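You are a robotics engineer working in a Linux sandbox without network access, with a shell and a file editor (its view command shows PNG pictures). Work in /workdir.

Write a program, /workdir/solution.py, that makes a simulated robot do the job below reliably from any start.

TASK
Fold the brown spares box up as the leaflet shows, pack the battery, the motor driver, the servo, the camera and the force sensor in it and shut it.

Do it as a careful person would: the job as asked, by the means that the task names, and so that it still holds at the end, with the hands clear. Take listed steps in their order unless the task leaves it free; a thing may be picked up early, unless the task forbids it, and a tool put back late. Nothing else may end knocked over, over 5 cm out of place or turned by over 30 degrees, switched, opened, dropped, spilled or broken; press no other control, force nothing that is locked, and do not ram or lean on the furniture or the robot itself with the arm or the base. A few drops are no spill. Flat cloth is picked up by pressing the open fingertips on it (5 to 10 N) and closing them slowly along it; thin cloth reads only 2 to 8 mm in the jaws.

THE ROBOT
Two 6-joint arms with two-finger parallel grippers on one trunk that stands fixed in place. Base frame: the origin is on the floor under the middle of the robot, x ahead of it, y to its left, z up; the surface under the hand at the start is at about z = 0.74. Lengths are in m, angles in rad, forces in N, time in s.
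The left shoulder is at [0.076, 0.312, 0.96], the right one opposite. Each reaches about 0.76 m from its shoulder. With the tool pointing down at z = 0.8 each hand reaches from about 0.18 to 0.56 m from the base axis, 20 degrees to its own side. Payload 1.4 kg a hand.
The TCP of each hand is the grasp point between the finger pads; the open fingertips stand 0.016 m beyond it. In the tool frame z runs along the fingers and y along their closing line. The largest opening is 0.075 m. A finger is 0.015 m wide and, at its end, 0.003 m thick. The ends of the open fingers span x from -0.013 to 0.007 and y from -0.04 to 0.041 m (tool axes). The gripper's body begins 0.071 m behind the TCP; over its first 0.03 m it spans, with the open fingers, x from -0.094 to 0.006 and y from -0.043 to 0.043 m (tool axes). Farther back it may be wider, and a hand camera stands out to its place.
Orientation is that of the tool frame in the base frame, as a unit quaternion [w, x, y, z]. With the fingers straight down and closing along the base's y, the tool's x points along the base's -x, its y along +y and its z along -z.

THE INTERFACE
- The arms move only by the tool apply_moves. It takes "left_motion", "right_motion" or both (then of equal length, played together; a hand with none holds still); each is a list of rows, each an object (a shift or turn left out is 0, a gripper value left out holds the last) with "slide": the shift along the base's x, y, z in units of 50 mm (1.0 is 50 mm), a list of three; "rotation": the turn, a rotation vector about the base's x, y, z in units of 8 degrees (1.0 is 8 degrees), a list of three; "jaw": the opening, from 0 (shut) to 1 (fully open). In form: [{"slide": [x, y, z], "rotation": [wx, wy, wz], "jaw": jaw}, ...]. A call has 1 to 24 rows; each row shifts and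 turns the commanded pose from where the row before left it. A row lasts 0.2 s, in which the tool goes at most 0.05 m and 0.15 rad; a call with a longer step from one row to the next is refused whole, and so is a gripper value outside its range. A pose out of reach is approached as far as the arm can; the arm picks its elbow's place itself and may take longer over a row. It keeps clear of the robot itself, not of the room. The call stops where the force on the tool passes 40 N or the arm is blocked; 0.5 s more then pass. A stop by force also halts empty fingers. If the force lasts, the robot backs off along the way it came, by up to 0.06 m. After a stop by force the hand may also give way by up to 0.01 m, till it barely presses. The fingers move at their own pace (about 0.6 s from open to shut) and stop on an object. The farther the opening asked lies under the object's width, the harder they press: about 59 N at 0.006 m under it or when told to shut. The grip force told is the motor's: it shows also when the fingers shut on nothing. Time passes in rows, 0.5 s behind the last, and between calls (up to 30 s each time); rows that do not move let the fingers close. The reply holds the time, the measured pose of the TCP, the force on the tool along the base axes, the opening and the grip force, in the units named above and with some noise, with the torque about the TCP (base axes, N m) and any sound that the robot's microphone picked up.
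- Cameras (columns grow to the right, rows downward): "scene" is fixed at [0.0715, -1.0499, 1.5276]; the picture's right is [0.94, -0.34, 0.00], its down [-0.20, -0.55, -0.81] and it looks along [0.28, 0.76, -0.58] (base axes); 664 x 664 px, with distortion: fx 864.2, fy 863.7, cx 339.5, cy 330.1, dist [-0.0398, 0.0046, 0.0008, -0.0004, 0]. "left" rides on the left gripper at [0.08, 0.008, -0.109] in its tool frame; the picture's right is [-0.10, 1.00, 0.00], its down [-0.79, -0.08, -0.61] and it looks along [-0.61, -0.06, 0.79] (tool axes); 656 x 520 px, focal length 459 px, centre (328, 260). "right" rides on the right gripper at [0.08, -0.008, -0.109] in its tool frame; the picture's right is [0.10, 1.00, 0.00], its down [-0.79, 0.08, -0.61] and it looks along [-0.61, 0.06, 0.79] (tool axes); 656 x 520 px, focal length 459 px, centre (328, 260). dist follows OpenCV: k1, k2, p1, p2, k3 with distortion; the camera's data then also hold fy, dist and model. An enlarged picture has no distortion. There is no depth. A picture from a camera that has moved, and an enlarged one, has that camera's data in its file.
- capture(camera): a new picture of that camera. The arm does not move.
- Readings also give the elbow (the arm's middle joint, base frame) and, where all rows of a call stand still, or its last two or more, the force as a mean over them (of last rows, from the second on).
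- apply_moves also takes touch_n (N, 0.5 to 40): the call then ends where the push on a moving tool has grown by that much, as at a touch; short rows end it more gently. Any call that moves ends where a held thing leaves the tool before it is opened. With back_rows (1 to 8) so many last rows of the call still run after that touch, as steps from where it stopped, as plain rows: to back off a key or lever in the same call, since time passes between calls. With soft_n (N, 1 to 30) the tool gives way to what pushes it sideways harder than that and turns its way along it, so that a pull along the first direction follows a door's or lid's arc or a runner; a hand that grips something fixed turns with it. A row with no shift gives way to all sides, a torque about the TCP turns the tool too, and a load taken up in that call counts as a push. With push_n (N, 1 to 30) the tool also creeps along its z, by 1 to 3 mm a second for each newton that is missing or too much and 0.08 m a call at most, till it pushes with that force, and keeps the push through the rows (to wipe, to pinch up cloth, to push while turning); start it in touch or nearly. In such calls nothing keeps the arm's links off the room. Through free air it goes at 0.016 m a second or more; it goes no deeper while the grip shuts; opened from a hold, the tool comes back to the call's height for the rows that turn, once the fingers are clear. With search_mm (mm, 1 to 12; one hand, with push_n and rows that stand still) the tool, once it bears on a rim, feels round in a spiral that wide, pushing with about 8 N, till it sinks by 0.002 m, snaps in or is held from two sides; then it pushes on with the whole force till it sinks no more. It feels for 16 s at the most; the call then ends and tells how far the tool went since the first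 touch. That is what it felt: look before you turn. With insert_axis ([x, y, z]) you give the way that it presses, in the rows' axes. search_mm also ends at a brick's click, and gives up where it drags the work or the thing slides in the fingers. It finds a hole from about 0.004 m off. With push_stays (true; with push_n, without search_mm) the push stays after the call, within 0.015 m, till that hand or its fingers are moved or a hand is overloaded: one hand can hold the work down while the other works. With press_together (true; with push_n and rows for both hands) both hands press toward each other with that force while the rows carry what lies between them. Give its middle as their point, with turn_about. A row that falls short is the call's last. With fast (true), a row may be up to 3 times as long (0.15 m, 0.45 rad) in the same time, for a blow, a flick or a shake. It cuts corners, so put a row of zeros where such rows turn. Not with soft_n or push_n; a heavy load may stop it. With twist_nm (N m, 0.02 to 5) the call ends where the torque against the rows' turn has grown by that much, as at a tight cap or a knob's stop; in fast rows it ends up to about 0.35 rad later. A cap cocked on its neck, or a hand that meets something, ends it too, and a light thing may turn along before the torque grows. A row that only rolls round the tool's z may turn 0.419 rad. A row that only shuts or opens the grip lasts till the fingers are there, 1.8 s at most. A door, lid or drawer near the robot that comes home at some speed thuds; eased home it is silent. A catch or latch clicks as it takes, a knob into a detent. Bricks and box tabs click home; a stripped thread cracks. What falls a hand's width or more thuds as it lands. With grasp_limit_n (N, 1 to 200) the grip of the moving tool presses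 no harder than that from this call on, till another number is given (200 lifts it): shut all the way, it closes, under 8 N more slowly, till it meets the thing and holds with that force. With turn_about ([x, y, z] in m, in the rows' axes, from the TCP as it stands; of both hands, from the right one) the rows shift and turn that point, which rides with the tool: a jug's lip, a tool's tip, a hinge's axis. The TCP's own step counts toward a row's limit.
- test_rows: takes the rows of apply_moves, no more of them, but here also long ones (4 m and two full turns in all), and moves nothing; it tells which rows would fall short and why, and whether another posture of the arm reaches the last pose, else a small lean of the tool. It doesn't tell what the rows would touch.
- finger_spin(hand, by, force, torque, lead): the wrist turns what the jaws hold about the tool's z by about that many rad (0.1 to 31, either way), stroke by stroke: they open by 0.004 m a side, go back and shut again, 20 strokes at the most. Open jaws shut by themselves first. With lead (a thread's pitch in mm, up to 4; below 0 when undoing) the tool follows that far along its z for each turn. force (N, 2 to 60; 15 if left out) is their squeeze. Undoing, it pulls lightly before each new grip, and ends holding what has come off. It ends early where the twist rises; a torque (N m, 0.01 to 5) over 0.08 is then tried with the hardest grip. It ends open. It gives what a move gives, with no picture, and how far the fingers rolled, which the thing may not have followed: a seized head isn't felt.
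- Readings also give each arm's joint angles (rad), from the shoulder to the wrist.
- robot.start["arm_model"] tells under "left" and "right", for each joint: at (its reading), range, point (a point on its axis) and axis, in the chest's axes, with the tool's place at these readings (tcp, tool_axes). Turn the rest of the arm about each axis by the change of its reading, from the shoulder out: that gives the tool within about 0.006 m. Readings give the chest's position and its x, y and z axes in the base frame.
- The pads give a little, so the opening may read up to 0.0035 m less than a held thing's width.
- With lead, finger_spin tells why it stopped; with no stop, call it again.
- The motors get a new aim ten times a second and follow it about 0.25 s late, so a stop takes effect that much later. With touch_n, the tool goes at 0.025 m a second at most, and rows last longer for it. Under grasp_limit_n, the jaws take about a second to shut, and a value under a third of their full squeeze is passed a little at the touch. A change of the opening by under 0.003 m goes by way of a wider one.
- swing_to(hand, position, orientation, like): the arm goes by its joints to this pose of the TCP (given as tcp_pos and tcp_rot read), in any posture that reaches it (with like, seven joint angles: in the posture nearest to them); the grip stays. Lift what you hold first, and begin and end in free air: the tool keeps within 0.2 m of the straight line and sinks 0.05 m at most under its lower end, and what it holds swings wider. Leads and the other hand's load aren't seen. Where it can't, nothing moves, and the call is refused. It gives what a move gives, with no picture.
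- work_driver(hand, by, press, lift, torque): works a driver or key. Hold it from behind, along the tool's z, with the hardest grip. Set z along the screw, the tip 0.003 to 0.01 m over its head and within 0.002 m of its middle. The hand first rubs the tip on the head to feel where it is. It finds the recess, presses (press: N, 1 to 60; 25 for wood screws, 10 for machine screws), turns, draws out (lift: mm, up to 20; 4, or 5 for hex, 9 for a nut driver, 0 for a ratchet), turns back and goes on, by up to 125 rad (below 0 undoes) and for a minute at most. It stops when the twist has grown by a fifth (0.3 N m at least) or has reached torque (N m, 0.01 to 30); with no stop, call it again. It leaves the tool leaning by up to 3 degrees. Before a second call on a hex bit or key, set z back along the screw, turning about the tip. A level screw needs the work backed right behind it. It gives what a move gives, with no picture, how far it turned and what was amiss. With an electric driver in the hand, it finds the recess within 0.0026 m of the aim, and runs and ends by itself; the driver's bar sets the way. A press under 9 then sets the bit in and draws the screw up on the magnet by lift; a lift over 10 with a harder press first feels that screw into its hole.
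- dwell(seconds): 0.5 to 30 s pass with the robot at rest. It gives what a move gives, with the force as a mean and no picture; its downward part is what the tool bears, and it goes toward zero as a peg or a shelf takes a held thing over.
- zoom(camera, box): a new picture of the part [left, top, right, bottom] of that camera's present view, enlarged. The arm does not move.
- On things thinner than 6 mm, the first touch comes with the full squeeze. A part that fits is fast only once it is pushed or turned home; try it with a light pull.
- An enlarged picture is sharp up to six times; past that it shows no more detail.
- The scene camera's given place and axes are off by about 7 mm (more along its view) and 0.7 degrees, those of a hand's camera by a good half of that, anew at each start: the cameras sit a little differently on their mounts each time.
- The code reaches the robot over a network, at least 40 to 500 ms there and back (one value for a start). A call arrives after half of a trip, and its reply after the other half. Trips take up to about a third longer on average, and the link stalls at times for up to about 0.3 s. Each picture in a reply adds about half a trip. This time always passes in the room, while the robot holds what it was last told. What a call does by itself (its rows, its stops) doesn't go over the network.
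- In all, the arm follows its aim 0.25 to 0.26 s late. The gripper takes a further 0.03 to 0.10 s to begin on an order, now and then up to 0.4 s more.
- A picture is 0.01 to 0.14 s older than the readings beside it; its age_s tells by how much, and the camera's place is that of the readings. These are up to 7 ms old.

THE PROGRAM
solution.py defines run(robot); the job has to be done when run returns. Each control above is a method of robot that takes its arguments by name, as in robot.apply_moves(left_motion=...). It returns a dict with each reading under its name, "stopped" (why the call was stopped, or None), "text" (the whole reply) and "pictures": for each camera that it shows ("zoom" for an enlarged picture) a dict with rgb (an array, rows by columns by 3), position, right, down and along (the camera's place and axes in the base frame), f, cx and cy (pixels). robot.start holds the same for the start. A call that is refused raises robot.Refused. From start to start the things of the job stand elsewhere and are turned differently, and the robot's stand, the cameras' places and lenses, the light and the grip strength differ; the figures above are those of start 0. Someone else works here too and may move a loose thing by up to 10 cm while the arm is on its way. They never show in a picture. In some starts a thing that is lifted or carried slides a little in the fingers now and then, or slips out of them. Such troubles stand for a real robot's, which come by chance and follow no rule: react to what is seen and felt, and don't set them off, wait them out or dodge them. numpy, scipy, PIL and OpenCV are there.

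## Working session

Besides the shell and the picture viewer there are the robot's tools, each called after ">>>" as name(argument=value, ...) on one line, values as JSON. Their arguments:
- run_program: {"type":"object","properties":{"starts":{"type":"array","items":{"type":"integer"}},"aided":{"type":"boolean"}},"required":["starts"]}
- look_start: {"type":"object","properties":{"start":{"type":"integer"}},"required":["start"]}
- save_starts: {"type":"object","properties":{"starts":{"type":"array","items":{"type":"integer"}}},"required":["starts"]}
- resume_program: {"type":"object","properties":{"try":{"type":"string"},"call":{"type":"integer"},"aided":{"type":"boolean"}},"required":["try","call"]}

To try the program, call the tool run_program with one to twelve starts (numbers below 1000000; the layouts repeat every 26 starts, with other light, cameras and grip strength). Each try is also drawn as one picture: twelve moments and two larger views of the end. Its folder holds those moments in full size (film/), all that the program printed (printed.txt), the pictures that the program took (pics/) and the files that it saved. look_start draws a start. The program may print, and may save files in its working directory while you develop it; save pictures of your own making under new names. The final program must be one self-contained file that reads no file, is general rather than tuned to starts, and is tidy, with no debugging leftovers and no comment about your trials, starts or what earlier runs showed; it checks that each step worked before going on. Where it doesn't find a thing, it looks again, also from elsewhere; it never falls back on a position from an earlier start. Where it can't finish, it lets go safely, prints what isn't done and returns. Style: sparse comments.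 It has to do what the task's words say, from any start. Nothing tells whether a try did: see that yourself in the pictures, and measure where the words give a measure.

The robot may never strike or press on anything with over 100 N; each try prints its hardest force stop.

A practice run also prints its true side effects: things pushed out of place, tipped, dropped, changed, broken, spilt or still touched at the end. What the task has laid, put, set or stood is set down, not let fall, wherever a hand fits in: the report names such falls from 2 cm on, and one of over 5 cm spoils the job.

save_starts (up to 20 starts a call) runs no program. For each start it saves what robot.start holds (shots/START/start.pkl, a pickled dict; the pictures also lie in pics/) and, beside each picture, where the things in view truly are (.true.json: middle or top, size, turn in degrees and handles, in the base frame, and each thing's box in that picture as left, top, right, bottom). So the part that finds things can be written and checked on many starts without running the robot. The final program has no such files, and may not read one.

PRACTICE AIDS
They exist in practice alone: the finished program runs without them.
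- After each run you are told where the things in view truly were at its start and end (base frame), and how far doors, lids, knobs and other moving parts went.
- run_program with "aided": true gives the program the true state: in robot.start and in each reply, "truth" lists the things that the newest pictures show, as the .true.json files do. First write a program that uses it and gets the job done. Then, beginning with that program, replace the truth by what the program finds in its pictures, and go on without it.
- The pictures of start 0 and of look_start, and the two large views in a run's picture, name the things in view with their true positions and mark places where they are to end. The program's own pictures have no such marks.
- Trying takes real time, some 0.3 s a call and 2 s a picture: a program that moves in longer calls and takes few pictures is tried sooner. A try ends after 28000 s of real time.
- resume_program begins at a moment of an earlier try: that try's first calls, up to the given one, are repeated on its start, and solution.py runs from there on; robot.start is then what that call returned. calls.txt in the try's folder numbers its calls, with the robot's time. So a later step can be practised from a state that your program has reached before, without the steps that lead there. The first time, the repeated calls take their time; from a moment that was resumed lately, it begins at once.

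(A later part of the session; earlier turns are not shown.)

```bash
cd /workdir && cat src/d_arm.py src/e_bench.py; cat exp/rec.py exp/main.py; cat sl lg
```

```text
# The arms. Poses are those of the fingertips' middle, with the tool's axes.

DOWN = ry(180)
TIP = mm(z=16)
LOW = np.array([-148, -88, 28, -88, -88, -118])
HIGH = np.array([148, 118, 175, 88, 88, 118])
STIFFNESS = np.array([250, 230, 190, 19, 19, 11])
SAG = np.array([0.04, 0.1, 0.3])
# Spread of the errors: joint zeros, shoulder place, camera place and turn, sag.
SPREAD = np.r_[[2.0] * 6, [0.008] * 3, [0.004] * 3, [0.008] * 3, 0.7 * SAG]
# Balls (x, y, z, radius) that cover a finger and the rest of the hand.
FINGER_BALLS = np.array([(0, 2, -6, 6), (2, 4, -16, 7), (-9, 2, -16, 6), (0, 6, -30, 9), (-16, 2, -30, 7), (-2, 9, -46, 12),
                         (-24, 3, -46, 9), (-4, 11, -68, 15), (-32, 6, -68, 14)])
HAND_BALLS = np.array([(-20, 25, -105, 25), (-20, -25, -105, 25), (-68, 25, -105, 25), (-68, -25, -105, 25),
                       (-87, 36, -94, 11), (-87, -36, -94, 11), (-44, 0, -145, 33), (-44, 0, -185, 38),
                       (40, 0, -130, 10), (88, 0, -135, 18)])


class Stopped(Failed):
    pass


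class OutOfReach(Failed):
    pass


def links(side, q):
    shoulder = shift(0.06, 0.3 * side, 0.96) @ rz(q[0]) @ shift(0.02) @ ry(q[1])
    elbow = shoulder @ shift(z=0.264) @ ry(q[2] - 90)
    wrist = elbow @ shift(0.245, 0, 0.06) @ ry(q[3])
    cross = wrist @ shift(0.074) @ rz(-q[4])
    return np.array([shoulder, elbow, wrist, cross, cross @ rx(q[5]) @ shift(0.1663, 0, -0.044) @ ry(90)])


def joints(side, tcp):
    w = apply(tcp, (-0.044, 0, -0.1663)) - (0.06, 0.3 * side, 0.96)
    q0 = atand(w[1], w[0])
    local = rz(-q0) @ tcp
    z = local[:3, 2]
    pitch, q4 = atand(-z[2], z[0]), -atand(z[1], np.hypot(z[0], z[2]))
    y = (rz(q4) @ ry(-pitch) @ local)[:3, 1]
    r, h = np.hypot(w[0], w[1]) - 0.02 - 0.074 * cosd(pitch), w[2] + 0.074 * sind(pitch)
    a, b, d = 0.264, np.hypot(0.245, 0.06), np.hypot(r, h)
    q1 = atand(r, h) - np.degrees(np.arccos(np.clip((a * a + d * d - b * b) / (2 * a * d), -1, 1)))
    bend = np.degrees(np.arccos(np.clip((d * d - a * a - b * b) / (2 * a * b), -1, 1)))
    q2 = bend + atand(0.06, 0.245)
    return np.array([q0, q1, q2, pitch - q1 - q2 + 90, q4, atand(y[2], y[1])])


def sag_torques(side, q):
    r = links(side, np.r_[0, q[1:]])[:, 0, 3]
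    places = np.array([(r[0] + r[1]) / 2, (r[1] + r[2]) / 2, r[3] + 0.45 * (r[3] - r[2])])
    return np.array([np.array([12.8, 8.8, 13.9])[i:] @ (places[i:] - r[i]) for i in range(3)])


def apart(balls, others):
    distance = np.linalg.norm(balls[:, None, :3] - others[None, :, :3], axis=2)
    return (distance - balls[:, None, 3] - others[None, :, 3]).min()


class Arm:
    def __init__(self, rig, name):
        self.rig, self.name, self.side = rig, name, 1 if name == "left" else -1
        self.errors, self.bias = np.zeros(len(SPREAD)), np.zeros(3)
        self.load = self.hold = None
        self.mount = inv(self.read()) @ View(rig.robot.start["pictures"][name]).pose
        self.opening = min(75.0, self.width)
        self.restart()

    def restart(self):
        self.sent, self.goal, self.push, self.rows = self.read(), self.pose, np.zeros(3), []

    def resync(self):
        """At rest in free air the reading tells where the command stands, which a stop may have shifted."""
        lag = np.linalg.norm(gap(self.sent, self.read()) * (1, 1, 1, 0.1, 0.1, 0.1))
        if not self.push.any() and np.linalg.norm(self.force) < 12:
            self.sent = blend(self.sent, self.read(), 1 if lag > 0.009 else 0.15)

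    def read(self):
        w, *v = self.rig.readings[f"{self.name}_tcp_rot"]
        return frame(expm(unit(v) * 2 * np.arctan2(np.linalg.norm(v), w)), self.rig.readings[f"{self.name}_tcp_pos"])

    @property
    def pose(self):
        return shift(*self.bias) @ self.true(self.read(), self.errors)

    @property
    def width(self):
        return self.rig.readings[f"{self.name}_grip_width"] * 1000

    @property
    def force(self):
        return np.array(self.rig.readings[f"{self.name}_ft_force"])

    def drift(self, q, errors):
        return errors[:6] + np.r_[0, (SAG + errors[15:]) * sag_torques(self.side, q), 0, 0]

    def true(self, tcp, errors):
        q = joints(self.side, tcp)
        return shift(*errors[6:9]) @ links(self.side, q + self.drift(q, errors))[-1] @ TIP

    def camera(self, errors):
        return inv(TIP) @ nudged(self.mount, errors[9:15])

    def posture(self, pose):
        q = joints(self.side, shift(*-self.errors[6:9] - self.bias) @ pose @ inv(TIP))
        return q - self.drift(q, self.errors)

    def placed(self, q):
        return shift(*self.errors[6:9] + self.bias) @ links(self.side, q + self.drift(q, self.errors))[-1] @ TIP

    def believed(self, pose):
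        return links(self.side, self.posture(pose))[-1] @ TIP

    def slack(self, pose):
        q = self.posture(pose)
        return min((q - LOW).min(), (HIGH - q).min(), (q[2] - LOW[2] - 5) / 2)

    def cargo(self, pose):
        return self.load.balls(pose @ inv(self.hold.frame())) if self.load else np.zeros((0, 4))

    def balls(self, pose, opening=None):
        finger = FINGER_BALLS + (0, (self.opening if opening is None else opening) / 2, 0, 0)
        hand = np.r_[finger, finger * (1, -1, 1, 1), HAND_BALLS] / 1000
        _, elbow, wrist, _, _ = links(self.side, joints(self.side, pose @ inv(TIP)))
        forearm = np.r_[np.linspace(wrist[:3, 3], elbow[:3, 3], 5), [apply(wrist, (0.07, 0, 0.06))]]
        return np.r_[self.cargo(pose), np.c_[apply(pose, hand[:, :3]), hand[:, 3]], np.c_[forearm, [0.042] * 6]]

    def order(self, pose, push):
        """The command that takes the tip to the pose and makes the soft joints push there."""
        q = self.posture(pose)
        if push.any():
            tips = np.array([(links(self.side, q + step)[-1] @ TIP)[:3, 3] for step in np.r_[[[0] * 6], np.eye(6) / 100]])
            q = q + np.degrees((tips[1:] - tips[0]) / np.radians(0.01) @ push / STIFFNESS)
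        q[1] -= max(0, LOW[2] - q[2]) / 2
        return links(self.side, np.clip(q, LOW, HIGH))[-1]

    def to(self, *poses, speed=0.17, push=(0, 0, 0)):
        """Queues an eased motion through the poses; the push (N) builds up on the way to the first."""
        poses = [self.goal, *poses]
        pushes = np.r_[[self.push], np.broadcast_to(push, (len(poses) - 1, 3))]
        steps = np.array([gap(a, b) for a, b in zip(poses, poses[1:])])
        changes = [steps[:, :3] / speed, steps[:, 3:] / 0.66, np.diff(pushes, axis=0) / 60]
        times = np.r_[0, np.cumsum(np.linalg.norm(changes, axis=2).max(0) + 1e-6)]
        pace = np.convolve(np.ones(int(np.ceil(times[-1] / ROW))), np.ones(1 + int(speed / 0.05)))
        for place in np.interp(np.cumsum(pace) / pace.sum() * times[-1], times, np.arange(len(poses))):
            i = min(int(place), len(steps) - 1)
            s = place - i
            self.rows.append((nudged(poses[i], s * steps[i]), (1 - s) * pushes[i] + s * pushes[i + 1], self.opening))
        self.goal, self.push = poses[-1], pushes[-1]
        return self

    def step(self, pose):
        self.goal = pose
        return self.wait(1)

    def land(self, pose):
        return self.to(mm(z=8) @ pose, speed=0.14).to(pose, speed=0.021)

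    def press(self, newtons):
        return self.to(self.goal, speed=0.05, push=(0, 0, -newtons))

    def jaw(self, opening, rows=0):
        self.opening = float(np.clip(opening, 0, 75))
        return self.wait(rows)

    def wait(self, rows):
        self.rows += [(self.goal, self.push, self.opening)] * rows
        return self

    def go(self, **options):
        self.rig.play(**options)
        return self

    def take(self, count):
        rows = []
        for pose, push, opening in self.rows[:count]:
            step = gap(self.sent, self.order(pose, push))
            step /= max(1, np.linalg.norm(step[:3]) / 0.049, np.linalg.norm(step[3:]) / 0.148)
            self.sent = nudged(self.sent, step)
            rows.append({"slide": (step[:3] / 0.05).tolist(), "rotation": (np.degrees(step[3:]) / 8).tolist(), "jaw": opening / 75})
        return rows

    def view(self):
        view = View(self.rig.robot.capture(camera=self.name)["pictures"][self.name])
        view.arm, view.tcp, view.opening = self, view.pose @ inv(self.mount), self.width
        self.aim(view)
        mate = self.rig.other(self)
        view.hide(mate.balls(mate.pose))
        return view

    def aim(self, view):
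        tip = self.true(view.tcp, self.errors)
        view.pose = tip @ self.camera(self.errors)
        view.hide_hand(tip, view.opening)

    def trust(self, view):
        """Takes over where the fitted view says the tip is."""
        bias = gap(self.true(view.tcp, self.errors), view.pose @ inv(self.camera(self.errors)))[:3]
        self.goal, self.bias = shift(*bias - self.bias) @ self.goal, bias

    def tip_pixels(self, view, errors):
        tips = apply(inv(self.camera(errors)), [(0.006, s * (view.opening / 2000 + 0.0019), 0) for s in (-1, 1)])
        return view.centre + view.focal * tips[:, :2] / tips[:, 2:]


class Rig:
    def __init__(self, robot):
        self.robot, self.readings, self.clicks = robot, {}, 0
        self.note(robot.start)
        self.left, self.right = self.arms = Arm(self, "left"), Arm(self, "right")

    def other(self, arm):
        return self.left if arm is self.right else self.right

    def note(self, reply):
        self.readings.update(reply, pictures=None)
        self.clicks += reply.get("text", "").count("click")

    def play(self, **options):
        """Runs what both arms have queued. Card easing in the jaws stops a call, too, but not the motion."""
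        arms = [arm for arm in self.arms if arm.rows or arm.push.any()]
        left = max((len(arm.rows) for arm in arms), default=0)
        for arm in arms:
            arm.wait(left - len(arm.rows))
        while left:
            count = int(np.ceil(left / np.ceil(left / 24)))
            reply = self.robot.apply_moves(**{f"{arm.name}_motion": arm.take(count) for arm in arms}, **options)
            self.note(reply)
            trouble = reply["stopped"] or "hand out of reach" in reply["text"] and "an arm fell short"
            eased = re.search(r"row (\d+).*held thing left", reply["text"])
            if trouble and (self.left.load or self.right.load or not eased):
                for arm in self.arms:
                    arm.restart()
                raise Stopped(trouble)
            count = max(1, int(eased[1])) if eased else count
            left -= count
            for arm in self.arms:
                arm.rows, arm.sent = arm.rows[count:], arm.read() if eased else arm.sent

    def rest(self, seconds):
        self.note(self.robot.dwell(seconds=seconds))

    def calibrate(self, pose, views):
        """Fits the arms' errors to views fitted to the blank at that pose, and returns the corrected pose."""
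        noise = np.diag(np.r_[[0.0006] * 3, [0.002] * 3] ** 2)
        whiten = [np.linalg.inv(np.linalg.cholesky(view.covariance[:6, :6] + noise)) for view in views]

        def unpacked(x):
            return dict(zip(self.arms, x[:-3].reshape(2, -1) * SPREAD)), shift(*x[-3:-1] / 20) @ pose @ rz(10 * x[-1])

        def misses(x):
            errors, box = unpacked(x)
            result = []
            for view, weights in zip(views, whiten):
                arm = view.arm
                result += [*weights @ gap(arm.true(view.tcp, errors[arm]) @ arm.camera(errors[arm]), box @ view.in_box)]
                for seen, due in zip(view.tips, arm.tip_pixels(view, errors[arm])):
                    result += [] if seen is None else [*(seen - due) / 0.7]
            return np.r_[x, 2.5 * np.arcsinh(np.array(result) / 2.5)]

        guess = np.r_[self.left.errors / SPREAD, self.right.errors / SPREAD, np.zeros(3)]
        errors, box = unpacked(least_squares(misses, guess, method="lm", ftol=1e-3).x)
        for arm in self.arms:
            arm.errors, arm.bias = errors[arm], np.zeros(3)
            arm.goal = arm.true(arm.sent, arm.errors)
        return box


# The bench: what is where, how to get about without touching it, and how to look at it.

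BODY = np.array([(-1, -0.4, 0.8), (0.173, 0.4, 0.873)])
LOOKOUTS = [(0.27, 0.3, 0, 0), (0.37, 0.28, -65, 0), (0.42, 0.28, 0, 24), (0.36, 0.28, 80, 0), (0.24, 0.3, 100, 12),
            (0.47, 0.28, 80, 12), (0.47, 0.28, 0, 24), (0.47, 0.2, 0, 24), (0.36, 0.28, -100, 0), (0.24, 0.3, -60, 24)]
PART_GRIP = 30


def off_block(balls, block):
    outside = np.maximum(block[0] - balls[:, :3], balls[:, :3] - block[1])
    return (np.linalg.norm(np.maximum(outside, 0), axis=1) + np.minimum(outside.max(1), 0) - balls[:, 3]).min()


def as_balls(points, radius):
    return np.insert(np.reshape(points, (-1, 3)), 3, radius, axis=1)


def tilted(pose, toward, deg):
    """The pose with the hand leaning about the tip toward a heading."""
    return frame((rz(toward) @ ry(deg) @ rz(-toward) @ pose)[:3, :3], pose[:3, 3])


def height(pose):
    return (pose[2, 3] - TABLE) * 1000


class Sighting:
    """What a fitted view tells about its arm's errors."""

    def __init__(self, view, box):
        self.arm, self.tcp, self.opening, self.covariance = view.arm, view.tcp, view.opening, view.covariance
        self.centre, self.focal, self.in_box = view.centre, view.focal, inv(box.pose) @ view.pose
        self.tips = [view.fingertip(guess) if view.opening > 45 else None for guess in self.arm.tip_pixels(view, self.arm.errors)]


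class Bench:
    def __init__(self, robot):
        self.rig = Rig(robot)
        self.left, self.right = self.arms = self.rig.arms
        self.parts = [kind(name) for name, kind in KINDS.items()]
        self.box, self.edge, self.lost, self.blocks = None, None, False, []

    def clearance(self, arm, pose, opening=None, cloud=None, other=True):
        balls = arm.balls(pose, opening)
        believed = arm.balls(arm.believed(pose), opening)
        gaps = [off_block(believed, BODY), *(off_block(balls, block) for block in self.blocks)]
        gaps += [apart(balls, part.balls()) for part in self.parts if part.lying]
        gaps += [z - radius - TABLE for _, _, z, radius in balls[balls[:, 3] > 0.016]]
        if cloud is not None:
            gaps += [apart(balls, as_balls(cloud, 0.003))]
        if other:
            mate = self.rig.other(arm)
            gaps += [apart(believed, mate.balls(mate.believed(mate.goal))) - 0.02]
        return min(gaps)

    def standing(self, later=()):
        cloud = np.unique(np.r_[self.box.cloud(), self.box.cloud(later)], axis=0)
        return np.r_[cloud[cloud[:, 2] > TABLE + 0.008], [(0, 0, 0)]]

    def possible(self, arm, pose, opening, other=True, cloud=None):
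        other = other and self.rig.other(arm).push.any()
        return arm.slack(pose) > 1.5 and self.clearance(arm, pose, opening, cloud, other) > 0.003

    def over_bench(self, pose, opening):
        return pose[0, 3] - abs(pose[0, 1]) * opening / 2000 > self.edge + 0.025

    def within_reach(self, arm, pose):
        shoulder = atand(0.3 * arm.side - pose[1, 3], 0.06 - pose[0, 3])
        leans = [tilted(pose, shoulder, lean) for lean in (0, 8, 16, -8, 24, -16, 32, 40, 50, 60, 75)]
        return max(leans, key=lambda leaning: min(arm.slack(leaning), 2))

    def route(self, arm, goal):
        """The lowest way to the goal that keeps clear, and by how much it fails to."""
        cloud = self.box.cloud() if self.box else None
        wanted = min(0.014, *(self.clearance(arm, pose, cloud=cloud) - 0.002 for pose in (arm.goal, goal)))
        routes = []
        for floor, outward in [(floor, outward) for outward in (0, 0.06) for floor in (0, 50, 80, 110, 150, 200, 250)]:
            ends = [arm.posture(self.within_reach(arm, mm(z=max(0, floor - height(pose))) @ shift(outward) @ pose))
                    for pose in (arm.goal, goal)]
            steps = 2 + int(np.abs(ends[1] - ends[0]).max() / 6)
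            way = [arm.placed(q) for q in np.linspace(*ends, steps)] + [goal]
            checked = way + [blend(arm.goal, way[0], 0.5), blend(way[-2], goal, 0.5)]
            routes.append((max(0, wanted - min(self.clearance(arm, pose, cloud=cloud) for pose in checked)), way))
            if not routes[-1][0]:
                break
        return min(routes, key=lambda route: route[0])

    def travel(self, arm, goal, *later):
        """Queues the way to the goal. The other hand first makes room for it and for the later poses."""
        lack, way = self.route(arm, goal)
        mate = self.rig.other(arm)
        if not mate.push.any() and min(apart(arm.balls(pose), mate.balls(mate.goal)) for pose in (*way, *later)) < 0.06:
            self.park(mate).go()
            lack, way = self.route(arm, goal)
        if lack > 0.012:
            raise Failed(f"no clear way for the {arm.name} hand")
        return arm.to(*way, speed=0.23)

    def park(self, arm):
        return arm.to(*self.route(arm, on_table(0.3, 0.37 * arm.side) @ mm(z=200) @ DOWN)[1], speed=0.23)

    def scene(self):
        return View(self.rig.robot.capture(camera="scene")["pictures"]["scene"])

    def glance(self, arm):
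        """Ends the queued motion, takes a picture and notes the parts that it shows."""
        self.rig.play()
        arm.resync()
        view = arm.view()
        view.parts = []
        for part in self.parts:
            misfit, pose, size = part.sought(view)
            if misfit < 1.9 and part not in (self.left.load, self.right.load):
                part.pose, part.size, part.lying = pose, size, True
                view.parts.append(part)
        for balls in [part.balls() for part in self.parts if part.lying] + [arm.cargo(arm.pose)]:
            view.hide(balls)
        return view

    def look(self, arm, spread=0.012, swing=4):
        """Also updates the box and the hand's place from the picture."""
        view = self.glance(arm)
        self.lost = not self.box.track(view, spread, swing)
        if not self.lost:
            arm.trust(view)
        return view

    def confirm(self, arm):
        """Looks just before a touch and gives the step up if the box is not where it was planned for."""
        before = self.box.pose
        self.look(arm)
        moved = gap(before, self.box.pose)
        if self.lost or np.linalg.norm(moved[:3]) > 0.018 or abs(moved[5]) > 0.1:
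            self.lost = True
            raise Stopped("the box has moved")

    def vantage(self, arm, point, above, tried, across):
        """Cost and pose of the handiest new place from which the hand's camera shows the point, not looking across."""
        shoulder, now = atand(0.3 * arm.side - point[1], 0.06 - point[0]), arm.posture(arm.goal)
        poses = [(lean, tilted(shift(*point), shoulder, lean) @ rz(yaw) @ mm(-0.9 * above, 0, above) @ DOWN)
                 for yaw in range(0, 360, 20) for lean in (0, 12, 24, 36)]
        costs = [lean + np.abs(arm.posture(pose) - now).max() / 3 + 60 * abs(pose[:3, 0] @ across)
                 + sum(80 * max(0, pose[:3, 0] @ old[:3, 0]) ** 3 for old in tried) for lean, pose in poses]
        cloud = self.box.cloud()
        for i in np.argsort(costs):
            if height(poses[i][1]) > 45 and self.possible(arm, poses[i][1], 75, cloud=cloud + (0, 0, 0.012)):
                return costs[i], poses[i][1]
        return np.inf, None

    def face(self, point, above, tried, across=(0, 0, 0)):
        """Brings a free hand's camera to bear on the point, from another side than those tried."""
        offers = [(*self.vantage(arm, point, above, tried, across), arm) for arm in self.arms if not arm.load]
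        _, pose, arm = min(offers, key=lambda offer: offer[0] + 100 * offer[2].push.any())
        if pose is None:
            raise Failed("no camera can be brought there")
        tried.append(pose)
        self.let_go(arm)
        return self.travel(arm, pose).jaw(75, 1)

    def let_go(self, arm):
        if arm.push.any():
            arm.to(mm(z=40) @ arm.goal).go()

    def measured(self, name="base"):
        """The angle of a crease, after as many looks as it takes to see it."""
        box, tried = self.box, []
        while self.lost or name in box.unseen:
            if len(tried) == 6:
                raise Failed(f"the box's {name} is not to be seen")
            if len(tried) >= 2 and name in box.unseen:
                box.doubt[name] = 30
            if self.lost:
                self.look(self.face(box.middle("base"), 130, tried), *((0.11, 30) if len(tried) > 1 else (0.03, 8)))
            else:
                self.look(self.face(box.middle(name), 75, tried, across=box.hinge(name)[:3, 0] * ("ear" not in name)))
        return box.angle[name]

    def back_off(self):
        self.lost = True
        for _ in range(3):
            for arm in self.arms:
                rise = max(80 - height(arm.goal), 25 * (height(arm.goal) < 125))
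                arm.jaw(0 if arm.load else arm.width + 12, 1).to(self.within_reach(arm, mm(z=rise) @ arm.goal), speed=0.1)
            with contextlib.suppress(Stopped):
                self.rig.play()
                break
        for arm in self.arms:
            arm.resync()
            if arm.load and arm.width < 12:
                arm.load.pose, arm.load = on_table(*arm.pose[:2, 3]), None
            arm.wait(1).go(grasp_limit_n=PART_GRIP if arm.load else 200)

    def overlook(self, x, y, yaw, lean):
        for arm in self.arms:
            pose = tilted(on_table(x, y * arm.side, yaw * arm.side) @ mm(z=215) @ DOWN, 180, lean)
            lack, way = self.route(arm.jaw(0 if arm.load else 75), self.within_reach(arm, pose))
            if lack < 0.01 and self.possible(arm, way[-1], 75):
                arm.to(*way, speed=0.23)
        return [self.glance(arm) for arm in self.arms]

    def search(self, parts):
        for lookout in LOOKOUTS[2:] + LOOKOUTS[:2]:
            if not all(part.lying for part in parts):
                self.overlook(*lookout)
        for part in parts:
            if not part.lying:
                raise Failed(f"the {part.name} is not to be seen")

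    def survey(self):
        views = [View(self.rig.robot.start["pictures"]["scene"]), *self.overlook(*LOOKOUTS[0])]
        for lookout in LOOKOUTS[1:]:
            views += self.overlook(*lookout)
            score, pose = find_blank(views)
            if score > 0.5:
                break
        else:
            raise Failed("the blank is not to be seen")
        self.box = Box(pose)
        x, y, _ = apply(pose, (0, 0.07, 0))
        for ahead, z, yaw, lean, opening in ((-0.06, 90, 0, -10, 75), (0, 120, 75, 12, 52), (0, 110, -75, -5, 75)):
            for arm in self.arms:
                place = on_table(np.clip(x, 0.39, 0.45) + ahead, np.clip(y, -0.05, 0.08) + 0.15 * arm.side - 0.03 * sind(yaw))
                arm.jaw(opening).to(self.within_reach(arm, place @ mm(z=z) @ rx(lean) @ rz(yaw) @ DOWN), speed=0.23)
            views += [self.glance(arm) for arm in self.arms]
        self.calibrate(views[1:])
        for part in self.parts:
            part.pose = None
            misfit, pose, size = min((part.sought(view) for view in views[1:]), key=lambda match: match[0])
            part.lying = misfit < 1.9
            if part.lying:
                part.pose, part.size = pose, size
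        self.search(self.parts)
        nearest = min(part.pose[0, 3] for part in self.parts)
        self.edge = near_edge(views[1:], min(nearest - 0.01, x)) or min(nearest - 0.04, self.box.cloud()[:, 0].min() + 0.025)

    def calibrate(self, views):
        for spread, swing, camera, reaches in ((0.06, 12, (0.015, 4), (25, 25, 15, 10, 6, 4, 3, 3)),
                                               (0.02, 3, (0.015, 4), (15, 10, 6, 4, 3, 3))):
            pose, good = self.box.pose, []
            for view in views:
                self.box.pose = pose
                view.arm.aim(view)
                self.box.fit(view, spread, swing, camera, reaches)
                due, found = self.box.fit(view, 1e-4, 0.01, camera, (3,))
                if found.sum() > max(60, 0.8 * due.sum()):
                    good.append(Sighting(view, self.box))
            if min(sum(view.arm is arm for view in good) for arm in self.arms) < 1:
                raise Failed("the blank's edges are not to be seen")
            self.box.pose = self.rig.calibrate(pose, good)
        for view in views:
            view.free[3:-3, 3:-3] = True
            view.arm.aim(view)




import pickle as _pk, builtins as _bi, traceback as _tb
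np.set_printoptions(precision=2,suppress=True,linewidth=200)
_LOG=open('log.txt','w')
def print(*a,**k):
    _bi.print(*a,**k,file=_LOG); _LOG.flush()
def _f(v): return ','.join(f'{x:.0f}' for x in v)
def _tn(n): return n[17:].replace('lid wing','wing').replace('lid flap','flap')
def _ab(n): return n if ' ' not in n else ''.join(w[0] for w in n.split())
class Rec:
    def __init__(s,robot):
        s._r=robot; s.start=robot.start; s.Refused=robot.Refused; s.log=[]; s.n=0; s.ang={}; s.shown={}; s.box=None; s._add('start',{},robot.start)
    def _add(s,name,kw,r):
        d={k:v for k,v in r.items() if k!='pictures'}
        d['pictures']={c:{k:v for k,v in p.items() if k!='rgb'} for c,p in r.get('pictures',{}).items()}
        s.log.append((name,kw,d)); s.reply=r
        s.fresh=[_tn(t['name']) for t in r.get('truth',[])]
        for t in r.get('truth',[]):
            if 'now' in t and t['name'].startswith('brown'): s.ang[_tn(t['name'])]=t['now']
            if t['name']=='brown spares box': s.box=t
        if name in('apply_moves','dwell'):
            ex=[l for l in r['text'].split('\n') if not l.startswith(('left_','right_','chest','t:','left joints','right joints','stops so far'))]
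            if ex: print('   !!',s.n,ex)
    def news(s):
        o=[f"box {_f(np.r_[np.array(s.box['centre'][:2])*1e3,s.box['yaw']])}"+(f"/tilt{s.box['tilt']}" if s.box['tilt'] else '')] if s.box else []
        for k,v in s.ang.items():
            if abs(v-s.shown.get(k,0))>0.9: s.shown[k]=v;o.append(f'{_ab(k)}={v:.0f}')
        return ' '.join(o)
    def __getattr__(s,name):
        f=getattr(s._r,name)
        def g(**kw):
            r=f(**kw); s.n+=1; s._add(name,kw,r); return r
        return g
_play=Rig.play
def _p(s,**k):
    arms=[a for a in s.arms if a.rows]
    try: _play(s,**k)
    finally:
        B=inv(_BOX[0].pose) if _BOX else np.eye(4)
        print(f"#{s.robot.n} t{s.readings['t']:.0f}",*[f"{a.name[0]} {_f((B@a.goal)[:3,3]*1e3)} d {_f((B@a.pose-B@a.goal)[:3,3]*1e3)} F {_f(B[:3,:3]@a.force)} w{a.width:.1f}"+(f' LIM{a.slack(a.goal):.0f}' if a.slack(a.goal)<0 else '') for a in arms],'|',s.robot.news())
        if _BENCH:
            f=_io.BytesIO();_P(f).dump(_BENCH[0]);_STATES[s.robot.n]=f.getvalue()
Rig.play=_p
import io as _io, base64 as _b64
_STATES={};_BENCH=[]
class _P(_pk.Pickler):
    def persistent_id(s,o):
        if isinstance(o,Rec): return 'robot'
        if isinstance(o,type) and globals().get(o.__name__) is o and o.__module__==Rig.__module__: return o.__name__
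class _U(_pk.Unpickler):
    def persistent_load(s,k): return _ROB[0] if k=='robot' else globals()[k]
_binit=Bench.__init__
def _bi2(s,r): _binit(s,r);_BENCH[:]=[s]
Bench.__init__=_bi2
def resumed(robot):
    global TAG
    B=[(a,c,_U(_io.BytesIO(_b64.b64decode(s))).load()) for a,c,s in _SAVED]
    TAG,c,b=min(B,key=lambda e:sum(np.abs(np.subtract(e[2].rig.readings[k],robot.start[k])).sum() for k in('left_tcp_pos','right_tcp_pos')))
    _BENCH[:]=[b];_BOX[:]=[b.box];robot.n=c;b.rig.readings=dict(robot.start);print('resumed',TAG)
    return b
_FITS=[];_BOX=[];_ROB=[]
_fit=Box.fit
def _ft(s,view,*a,**k):
    un=[n for n in NAMES if s.doubt[n]>2.5]; p0=view.pose
    pre=(s.pose,dict(s.angle),dict(s.doubt))
    due,found=_fit(s,view,*a,**k);_BOX[:]=[s];R=_ROB[0]
    if len(a)<3:
        _FITS.append(dict(n=R.n,i=len(R.log)-1,pre=pre,cam0=p0,args=a,post=(s.pose,dict(s.angle),dict(s.doubt)),cam=view.pose,free=np.packbits(view.free),truth=dict(R.ang),fresh=R.fresh,box=R.box))
    if len(a)<3: print(f"  #{R.n} fit {found.sum():.0f}/{due.sum():.0f} box {_f(s.pose[:2,3]*1e3)},{heading(s.pose):.1f} cam {_f(gap(p0,view.pose)*1e3)}",*[f"{_ab(n)}={s.angle[n]:.0f}~{s.doubt[n]:.0f}"+(f"({R.ang[n]:.0f})" if n in R.fresh else '') for n in NAMES[1:] if n in un or n in R.fresh and not (s.locked and n in FRONT) and abs(s.angle[n]-R.ang[n])>4])
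    return due,found
Box.fit=_ft
_conf=Bench.confirm
def _cf(s,arm):
    _conf(s,arm)
    if globals().get('WATCH'): s.scene()
Bench.confirm=_cf
_run=run
def run(robot):
    R=Rec(robot);_ROB[:]=[R]
    try: _run(R)
    except Exception:
        print(_tb.format_exc())
    finally: _pk.dump(R.log,open('log.pkl','wb'));_pk.dump(_STATES,open('states.pkl','wb'));_pk.dump(_FITS,open('fits.pkl','wb'))
_play2=Rig.play
def _p2(s,**k):
    if s.readings['t']>globals().get('TMAX',1e9): raise SystemError('time cap')
    _play2(s,**k)
Rig.play=_p2
WATCH=1
TMAX=1250
#!/bin/bash
# sl RUN fromline toline
sed -n "$2,$3p" runs/$1/log.txt | tac | awk '!(/ fit / && $1==p){print} {p=(/ fit /?$1:"")}' | tac | grep -av ',200 d\|^#[0-9]* t[0-9]* |' | sed 's/ (the readings.*//; s/; the commanded.*//; s/ cam [-0-9,]*//; s/stopped in //; s/the force on the tool//' | awk '{b=""; if(match($0,/\| box [-0-9,]*/)){b=substr($0,RSTART,RLENGTH); if(b==pb) sub(/\| box [-0-9,]*/,"|"); pb=b}; print}' | cut -c1-${W:-150}
#!/bin/bash
# lg RUN [from] [to]
d=$(ls -d runs/${1} 2>/dev/null || ls -d runs/${1}* | tail -1)
tac $d/log.txt | awk '!(/ fit / && $1==p){print} {p=(/ fit /?$1:"")}' | tac | awk -v a=${2:-0} -v b=${3:-9999} '{if($1~/^#/) n=substr($1,2)+0} n>=a&&n<=b' | grep -av ',200 d\|^#[0-9]* t[0-9]* |' | sed 's/ (the readings.*//; s/; the commanded.*//; s/ cam [-0-9,]*//' | cut -c1-${W:-160}
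```

```bash
cd /workdir && for s in 1 2 5 10; do echo "== $s"; grep -a -n "solo\|STOPPED\|REACH\|Stopped\|^held\|^site\|^hold" runs/074_start$s/log.txt | cut -c1-150; done
```

```text
== 1
13:site 0.3260000000000002 [412.  80.] [-2.2  80.64 22.62 -3.3   6.44] [ 509.75  482.59  653.06  494.42  412.79 -225.6   492.94 -174.11  630.12  402.2
47:solo left side left -25 5.5 38
57:solo left side left -25 5.5 38.0
62:held box 475,77,4 26 38 69
67:solo left side left -50 7.0 38.0
74:held box 487,79,5 31 38 93
79:solo left side left 0 4.0 33.666666666666664
85:held box 511,77,8 35 34 140
88:STOPPED stopped in row 7 (left hand): the force on the tool passed its limit at 49 N (the readings are from after the stop); the commanded pose is 
110:solo left side left -50 7.0 38.0
118:held box 491,73,3 ls=120 41 38 148
131:solo left side left -50 7.0 38.0
138:held box 471,77,3 53 38 157
143:solo left side left -50 7.0 38.0
150:held box 472,77,3 57 38 158
162:solo right side left 50 3.0 38
176:solo right side left 50 3.0 38
188:solo right side left 25 1.5 38.0
195:held box 403,79,3 28 38 80
200:solo right side left 0 0.0 38.0
205:held box 393,79,2 30 38 89
208:solo right side left 0 0.0 38.0
213:held box 375,79,1 33 38 140
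216:STOPPED stopped in row 7 (left hand): the force on the tool passed its limit at 40 N (the readings are from after the stop); the commanded pose is
233:solo right side left 0 0.0 38.0
239:held box 399,78,0 rs=129 37 38 148
242:solo right side left 0 0.0 38.0
249:held box 396,78,0 rbe=-6 rfe=-6 56 38 157
252:solo right side left 0 0.0 38.0
257:held box 395,78,0 rbe=-8 rs=140 rfe=-8 57 38 158
262:hold 12 324 0.044 0.0 75
275:hold 7 331 0.076 8.0 75
296:hold 6 329 0.077 8.0 75
307:hold 12 223 0.061 4.0 75
322:hold 12 228 0.030 6.0 None
332:solo inner wall left -14 2.84 38
343:solo inner wall left -14 2.84 38
352:hold 1 139 0.033 3.34 75
384:STOPPED the inner wall sticks on the ears
404:hold 2 147 0.032 0.84 75
446:STOPPED stopped in row 2 (right hand): the force on the tool passed its limit at 40 N (the readings are from after the stop); the commanded pose i
475:STOPPED stopped in row 5 (left hand): the force on the tool passed its limit at 40 N (the readings are from after the stop); the commanded pose is
483:hold 1 155 0.034 3.34 75
511:STOPPED the inner wall sticks on the ears
527:STOPPED the box has moved
550:hold 2 157 0.034 0.84 75
578:STOPPED the inner wall sticks on the ears
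582:Stopped, as the inner wall's tabs would not go home. Not done: fold the tray, fold the lid, pack the parts, shut the box.
== 2
11:site 0.3300000000000002 [416.  30.] [-59.06 -25.85  72.76 120.38  58.44] [ 369.27  104.22  633.06  237.44  375.62 -366.78  568.8  -429.42  669.97  
42:solo left side left -25 5.5 34
52:solo left side left -25 5.5 33.666666666666664
57:held box 463,7,-6 25 34 60
60:solo left side left 0 4.0 33.666666666666664
65:held box 467,7,-6 30 34 82
68:solo left side right 50 7.0 33.666666666666664
76:held box 482,5,-6 33 34 140
81:solo left side left -25 3.5 25.0
87:held box 485,5,-6 45 25 148
92:solo left side left 0 4.0 25.0
99:held box 485,5,-6 ls=122 52 25 157
104:solo left side left 0 4.0 25.0
112:held box 484,5,-6 57 25 158
132:solo right side left 25 3.5 38
142:solo right side left 25 3.5 38
151:solo right side left 0 2.0 38.0
157:held box 407,29,-1 28 38 83
160:solo right side left 0 2.0 38.0
165:held box 401,28,-1 33 38 140
170:solo right side left 0 0.0 38.0
175:held box 398,29,-2 53 38 155
178:solo right side left 0 0.0 38.0
183:held box 398,29,-2 rbe=-7 57 38 156
186:hold 12 320 0.040 0.0 75
201:hold 12 327 0.038 6.0 75
218:hold 12 239 0.044 8.0 75
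234:hold 12 240 0.042 0.0 75
248:solo inner wall right -14 2.84 38
263:hold 3 135 0.037 3.34 0
293:solo right wing left 0 0.0 38
300:STOPPED stopped in row 8 (left hand): the force on the tool passed its limit at 40 N (the readings are from after the stop); the commanded pose is
308:solo right wing left 0 0.0 38
318:solo right wing left 0 0.0 38
326:STOPPED stopped in row 7 (left hand): the force on the tool passed its limit at 43 N (the readings are from after the stop); the commanded pose is
334:solo right wing left 0 0.0 38.0
340:held box 387,24,1 37 38 154
355:solo right wing left 0 0.0 38.0
362:held box 385,23,5 37 38 148
380:solo right wing left 0 0.0 38.0
386:held box 385,25,4 34 38 86
398:solo right wing left 0 0.0 38.0
404:held box 382,24,7 36 38 152
422:solo right wing left 0 0.0 38.0
429:held box 374,21,6 35 38 146
445:solo right wing left 0 0.0 38.0
452:held box 387,23,5 rw=29 35 38 89
468:solo right wing left 0 0.0 38.0
475:held box 393,23,6 37 38 154
493:solo right wing left 0 0.0 38.0
499:held box 384,24,4 34 38 83
502:Stopped, as the right wing would not stay up. Not done: fold the lid, pack the parts, shut the box.
== 5
11:site 0.23834180014727777 [380.  70.] [ 53.25 119.99  -0.4  -62.95  24.12] [ 636.19  219.67  524.57  436.08  288.93 -333.15  278.34 -203.04  364.44 
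31:solo right side left 0 0.0 38
42:solo right side left 0 0.0 38
52:solo right side left 0 0.0 38.0
57:held box 411,68,-176 rs=26 27 38 77
60:solo right side left 0 2.0 38.0
66:held box 418,67,-176 29 38 84
82:solo right side left 0 0.0 38.0
91:held box 414,73,-179 34 38 140
101:solo right side left 0 2.0 38.0
107:held box 396,71,-178 48 38 156
110:solo right side left 0 4.0 38.0
115:held box 405,72,-177 56 38 157
118:solo right side left 0 4.0 38.0
126:held box 410,72,-177 57 38 158
140:solo left side left 0 0.0 38
149:solo left side left 0 0.0 38.0
154:held box 390,72,-177 25 38 66
169:solo left side left 0 0.0 38.0
175:held box 382,70,-177 31 38 91
178:solo left side left 0 0.0 38.0
185:held box 364,69,-176 34 38 140
189:solo left side left 0 0.0 38.0
194:held box 347,69,-177 34 38 140
208:solo left side left 0 0.0 38.0
215:held box 373,68,-177 55 38 157
218:hold 12 355 0.038 0.0 75
233:hold 12 355 0.039 8.0 75
243:hold 12 326 0.045 4.0 75
258:hold 12 325 0.038 4.0 75
275:solo inner wall left 14 0.84 38
287:solo inner wall left 14 0.84 38
298:hold 3 124 0.039 3.34 0
336:solo left wing right 0 0.0 38
345:STOPPED stopped in row 8 (right hand): the force on the tool passed its limit at 40 N (the readings are from after the stop); the commanded pose i
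358:solo left wing right 0 0.0 38
373:solo left wing right 0 0.0 38.0
382:held box 354,61,179 37 38 147
387:solo left wing right 0 0.0 38.0
394:held box 336,68,176 36 38 148
410:solo left wing right 0 0.0 38.0
418:held box 370,67,176 lw=137 38 38 151
423:solo left wing right 0 0.0 28.467861836124243
431:held box 369,67,176 60 28 172
447:solo left wing right 0 0.0 28.467861836124243
455:held box 378,74,176 60 28 173
460:solo right wing right 0 0.0 38
473:solo right wing right 0 0.0 38.0
480:held box 399,81,-180 39 38 154
485:solo right wing right 0 0.0 38.0
492:held box 418,84,-176 40 38 155
510:solo right wing right 0 0.0 38.0
517:held box 403,82,-174 39 38 151
536:solo right wing right 0 0.0 38.0
544:held box 401,78,-176 39 38 152
563:solo right wing right 0 0.0 38.0
569:held box 389,75,-177 45 38 173
572:solo right wing right 0 0.0 32.272400327681375
580:held box 396,76,-176 lw=101 54 32 174
600:solo flap right 0 0.0 38
633:    arm, stance, lean = self.solo(name, [(width - 32, 28, -4)], lambda lean: (width - 70, 1.5, lean, 36), range(2, 39, 4), 75)
635:  File "solution.py", line 1531, in solo
== 10
13:site 0.28400000000000014 [380.  30.] [-65.34  92.63  63.09  43.02  99.72] [ 388.76  331.24  657.04  397.65  365.94 -322.21  509.76 -322.01  734.66 
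33:solo left side right 0 4.0 38
43:solo left side right 25 5.5 38.0
48:held box 425,7,-2 27 38 74
53:solo left side right 50 7.0 38.0
59:held box 429,8,-1 31 38 91
62:solo left side right 25 5.5 33.666666666666664
70:held box 429,8,-1 37 34 140
84:solo left side left -50 7.0 38.0
91:held box 423,28,-2 ls=120 38 38 148
94:solo left side left -25 5.5 38.0
99:held box 423,29,-2 53 38 157
102:solo left side left -50 7.0 38.0
109:held box 423,28,-2 57 38 158
112:solo left side left -50 5.0 33.666666666666664
117:held box 427,28,-2 57 34 159
120:solo left side left -50 5.0 33.666666666666664
125:held box 427,28,-2 57 34 160
136:solo right side left 0 2.0 38
147:solo right side left 25 1.5 38
156:solo right side left 25 1.5 38
165:solo right side left 50 3.0 38.0
171:held box 376,28,-3 27 38 75
174:solo right side left 0 2.0 38.0
179:held box 368,29,-4 31 38 93
182:solo right side left 0 0.0 38.0
188:held box 366,29,-4 35 38 140
191:solo right side left 0 0.0 38.0
196:held box 364,30,-4 rfe=-6 rbe=-6 57 38 156
199:hold 8 373 0.085 8.0 75
212:hold 9 382 0.088 8.0 None
221:hold 12 373 0.065 0.0 None
230:hold 12 250 0.040 4.0 75
246:hold 12 257 0.044 0.0 75
260:solo inner wall right -14 0.84 38
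271:solo inner wall right -14 0.84 38
280:solo inner wall right -14 0.84 38
290:solo inner wall right -14 0.84 38
300:solo inner wall right -14 0.84 38
310:solo inner wall right -14 0.84 38
321:solo inner wall right -14 0.84 38
330:solo inner wall right -14 0.84 38
339:solo inner wall right -14 0.84 38
349:Stopped, as the inner wall would not lift. Not done: fold the tray, fold the lid, pack the parts, shut the box.
```

```bash
cd /workdir && W=170 ./sl 074_start2 293 410
```

```text
solo right wing left 0 0.0 38
#258 t605 l 95,230,29 d -4,3,-2 F -5,0,1 w74.9 | box 392,33,-3
  #259 fit 92/93 box 393,31,-3.5
#261 t609 l 95,230,2 d -4,1,-5 F -4,1,18 w74.5 |
#262 t610 l 95,230,1 d -4,1,-4 F 4,2,20 w70.9 | box 393,33,-3 rw=2
   !! 263 ['row 8 (left hand):  passed its limit at 40 N
#263 t612 l 86,228,20 d 0,0,0 F -2,2,6 w53.9 | box 397,31,-4 rw=0
STOPPED row 8 (left hand):  passed its limit at 40 N
#264 t614 l 86,228,80 d -9,1,-9 F 0,-0,-2 w66.2 r -5,-75,117 d -0,0,-2 F -0,0,-2 w74.7 | box 396,31,-3
#265 t615 l 86,228,80 d -1,1,-1 F 2,0,-1 w66.2 |
#266 t616 r -5,-75,117 d 0,0,-2 F 1,0,-1 w74.7 |
#267 t618 r -117,-7,131 d -1,1,-1 F 2,1,-0 w74.7 |
  #268 fit 237/271 box 399,28,-3.7 rw=16~6(0)
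#269 t622 l 98,121,82 d 0,-1,1 F -4,1,-0 w75.2 |
  #270 fit 158/164 box 403,28,-3.5 rw=0~1(0)
solo right wing left 0 0.0 38
#271 t626 l 95,230,29 d 0,2,2 F 0,-1,2 w75.2 |
  #272 fit 91/91 box 397,30,-3.8
#274 t629 l 95,230,2 d -2,-1,-3 F -3,1,16 w74.8 |
#275 t630 l 95,230,2 d -2,-1,-5 F -5,2,21 w74.6 |
#276 t631 l 95,230,1 d -3,-1,-4 F 5,1,20 w67.6 |
#277 t633 l 84,230,16 d -9,-3,-6 F -10,2,27 w36.1 | box 399,30,-4 rw=3
#278 t637 l 95,230,36 d 1,-0,0 F -6,0,1 w74.9 | box 399,29,-3
  #279 fit 91/92 box 400,28,-3.7 rw=4~1(3)
solo right wing left 0 0.0 38
#280 t640 l 95,230,29 d 1,1,-0 F -6,1,-0 w74.9 |
  #281 fit 90/91 box 399,28,-3.7
#283 t643 l 95,230,2 d -2,1,-4 F -4,2,16 w74.8 |
#284 t644 l 95,230,2 d -2,0,-4 F -5,1,21 w74.7 |
#285 t645 l 95,230,1 d -3,1,-4 F 4,1,20 w68.0 |
   !! 286 ['row 7 (left hand):  passed its limit at 43 N
#286 t647 l 89,227,20 d 0,0,0 F -2,1,6 w58.7 | box 402,29,-3 rw=31
STOPPED row 7 (left hand):  passed its limit at 43 N
#287 t650 l 89,227,80 d -11,1,-9 F 3,-0,-2 w70.8 r -125,-4,133 d 0,-0,0 F 0,-1,0 w74.7 | box 400,28,-3
#288 t651 l 89,227,80 d -2,1,-2 F 4,-0,-2 w70.8 |
#289 t652 r -125,-4,133 d 0,-0,0 F 0,0,1 w74.7 |
#290 t654 r -117,-8,131 d -1,-0,0 F 3,2,0 w74.7 |
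  #291 fit 239/269 box 404,24,-3.2 rw=16~6(31)
#292 t658 l 98,121,82 d 1,-0,1 F -5,1,1 w74.7 |
  #293 fit 153/162 box 407,25,-2.8 rw=29~1(31)
solo right wing left 0 0.0 38.0
#294 t660 l 93,230,41 d -1,0,0 F -3,0,0 w74.7 |
  #295 fit 93/94 box 402,27,-3.2
#297 t664 l 87,230,3 d -3,0,-4 F 2,0,12 w74.6 |
#298 t665 l 87,230,3 d -4,-1,-5 F 0,2,20 w74.6 |
#299 t669 l 57,230,5 d 11,-2,5 F -3,5,26 w22.2 | box 387,24,1 rw=62
held box 387,24,1 37 38 154
#301 t676 l 91,230,76 d -1,-0,-2 F 2,0,-2 w75.0 | box 380,23,0 flap=1 rw=31
  #302 fit 85/88 box 383,23,0.1 rw=29~1(31)
#304 t685 l 0,60,43 d -0,-1,1 F -0,-0,1 w75.0 |
  #305 fit 111/130 box 388,21,0.7
#307 t689 l 0,60,3 d -1,0,-1 F -2,2,7 w74.9 |
#308 t690 l 23,69,3 d -5,1,-2 F -3,2,6 w75.0 | box 393,28,1
#309 t693 l -1,60,93 d 0,1,-3 F -1,1,-1 w75.0 |
  #310 fit 141/166 box 401,25,1.3
solo right wing left 0 0.0 38.0
#311 t698 l 94,230,40 d -1,-0,1 F 1,0,-0 w75.0 |
  #312 fit 92/93 box 395,27,0.5
#314 t702 l 88,230,3 d -3,2,-4 F 1,-0,10 w74.9 |
#315 t703 l 88,230,3 d -4,1,-5 F 4,2,20 w74.7 |
   !! 316 ['row 6 (left hand):  passed its limit at 40 N
#316 t705 l 80,231,12 d 0,0,0 F -1,0,2 w39.2 | box 385,23,5 lbe=91 rw=33
held box 385,23,5 37 38 148
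#317 t709 l 91,230,76 d -7,1,-5 F -2,0,-1 w74.3 | box 370,21,6 rw=18
  #318 fit 78/87 box 371,21,5.1 rw=17~1(18)
#319 t715 l 45,240,43 d 1,0,1 F 2,-1,-2 w74.3 |
  #320 fit 113/121 box 372,19,5.1
#322 t718 l 45,240,3 d 1,1,-1 F 4,-2,7 w74.2 | box 369,21,6
#324 t725 r 0,-20,43 d -2,1,-0 F -0,-1,2 w74.7 |
  #325 fit 71/85 box 378,19,5.4
#327 t728 r 0,-20,3 d -3,-1,3 F 1,4,20 w74.4 |/tilt2
#328 t730 l 101,243,3 d -1,-0,-1 F -5,0,4 w74.3 r 31,-12,3 d -8,-3,2 F -6,-2,20 w74.5 | box 390,28,2 ls=92
#329 t733 l 45,242,93 d 1,-0,-0 F 1,0,-2 w74.3 r -7,-21,93 d -0,0,-3 F 0,0,-3 w75.0 | box 390,27,2 lbe=89
  #330 fit 119/154 box 400,25,1.3
solo right wing left 0 0.0 38.0
#331 t738 l 97,230,33 d -0,1,2 F 1,-0,0 w74.3 |
  #332 fit 83/87 box 392,27,1.3
#334 t742 l 91,230,2 d -3,0,-3 F 4,1,12 w74.2 | box 389,27,2
#335 t743 l 91,230,2 d -4,0,-4 F 3,2,17 w74.2 |
#336 t745 l 73,230,16 d 0,1,-0 F 2,-1,11 w49.3 | box 385,25,4 rw=26
held box 385,25,4 34 38 86
#338 t750 l 91,230,76 d 1,1,-1 F 1,-1,-2 w74.0 | box 384,25,4
  #339 fit 97/97 box 386,24,3.3 rw=25~1(26)
#341 t761 l -0,60,43 d 0,0,4 F 0,-0,1 w74.0 |
  #342 fit 117/138 box 393,23,4.0
#344 t764 l -0,60,3 d -1,-0,-1 F 3,-1,8 w73.9 |
#345 t766 l 18,66,3 d -4,-0,-1 F -5,2,4 w74.0 | box 395,29,4
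#346 t768 l -1,60,93 d -0,-2,0 F -2,1,-2 w74.0 |
  #347 fit 154/176 box 403,27,4.3
solo right wing left 0 0.0 38.0
#348 t773 l 95,230,37 d -0,-1,0 F 1,-0,0 w74.0 |
  #349 fit 91/92 box 398,28,3.7
#351 t777 l 89,230,2 d -3,1,-4 F 3,0,11 w74.0 |
#352 t778 l 89,230,2 d -4,0,-5 F 6,3,18 w74.0 |
#353 t782 l 58,230,5 d 12,1,7 F -3,2,23 w23.0 | box 382,24,7 rw=56
held box 382,24,7 36 38 152
#355 t790 l 91,230,76 d 0,1,-1 F 0,-1,-2 w75.0 | box 378,22,8 rw=23
  #356 fit 81/87 box 381,22,7.4 rw=21~1(23)
#357 t795 l 45,240,43 d -1,-1,0 F 1,1,-0 w75.0 |
  #358 fit 115/120 box 381,20,7.3
#360 t798 l 45,240,3 d -0,-1,-0 F -3,1,5 w74.9 |
#361 t803 r 0,-45,43 d 0,1,2 F -1,-1,1 w75.0 |
```

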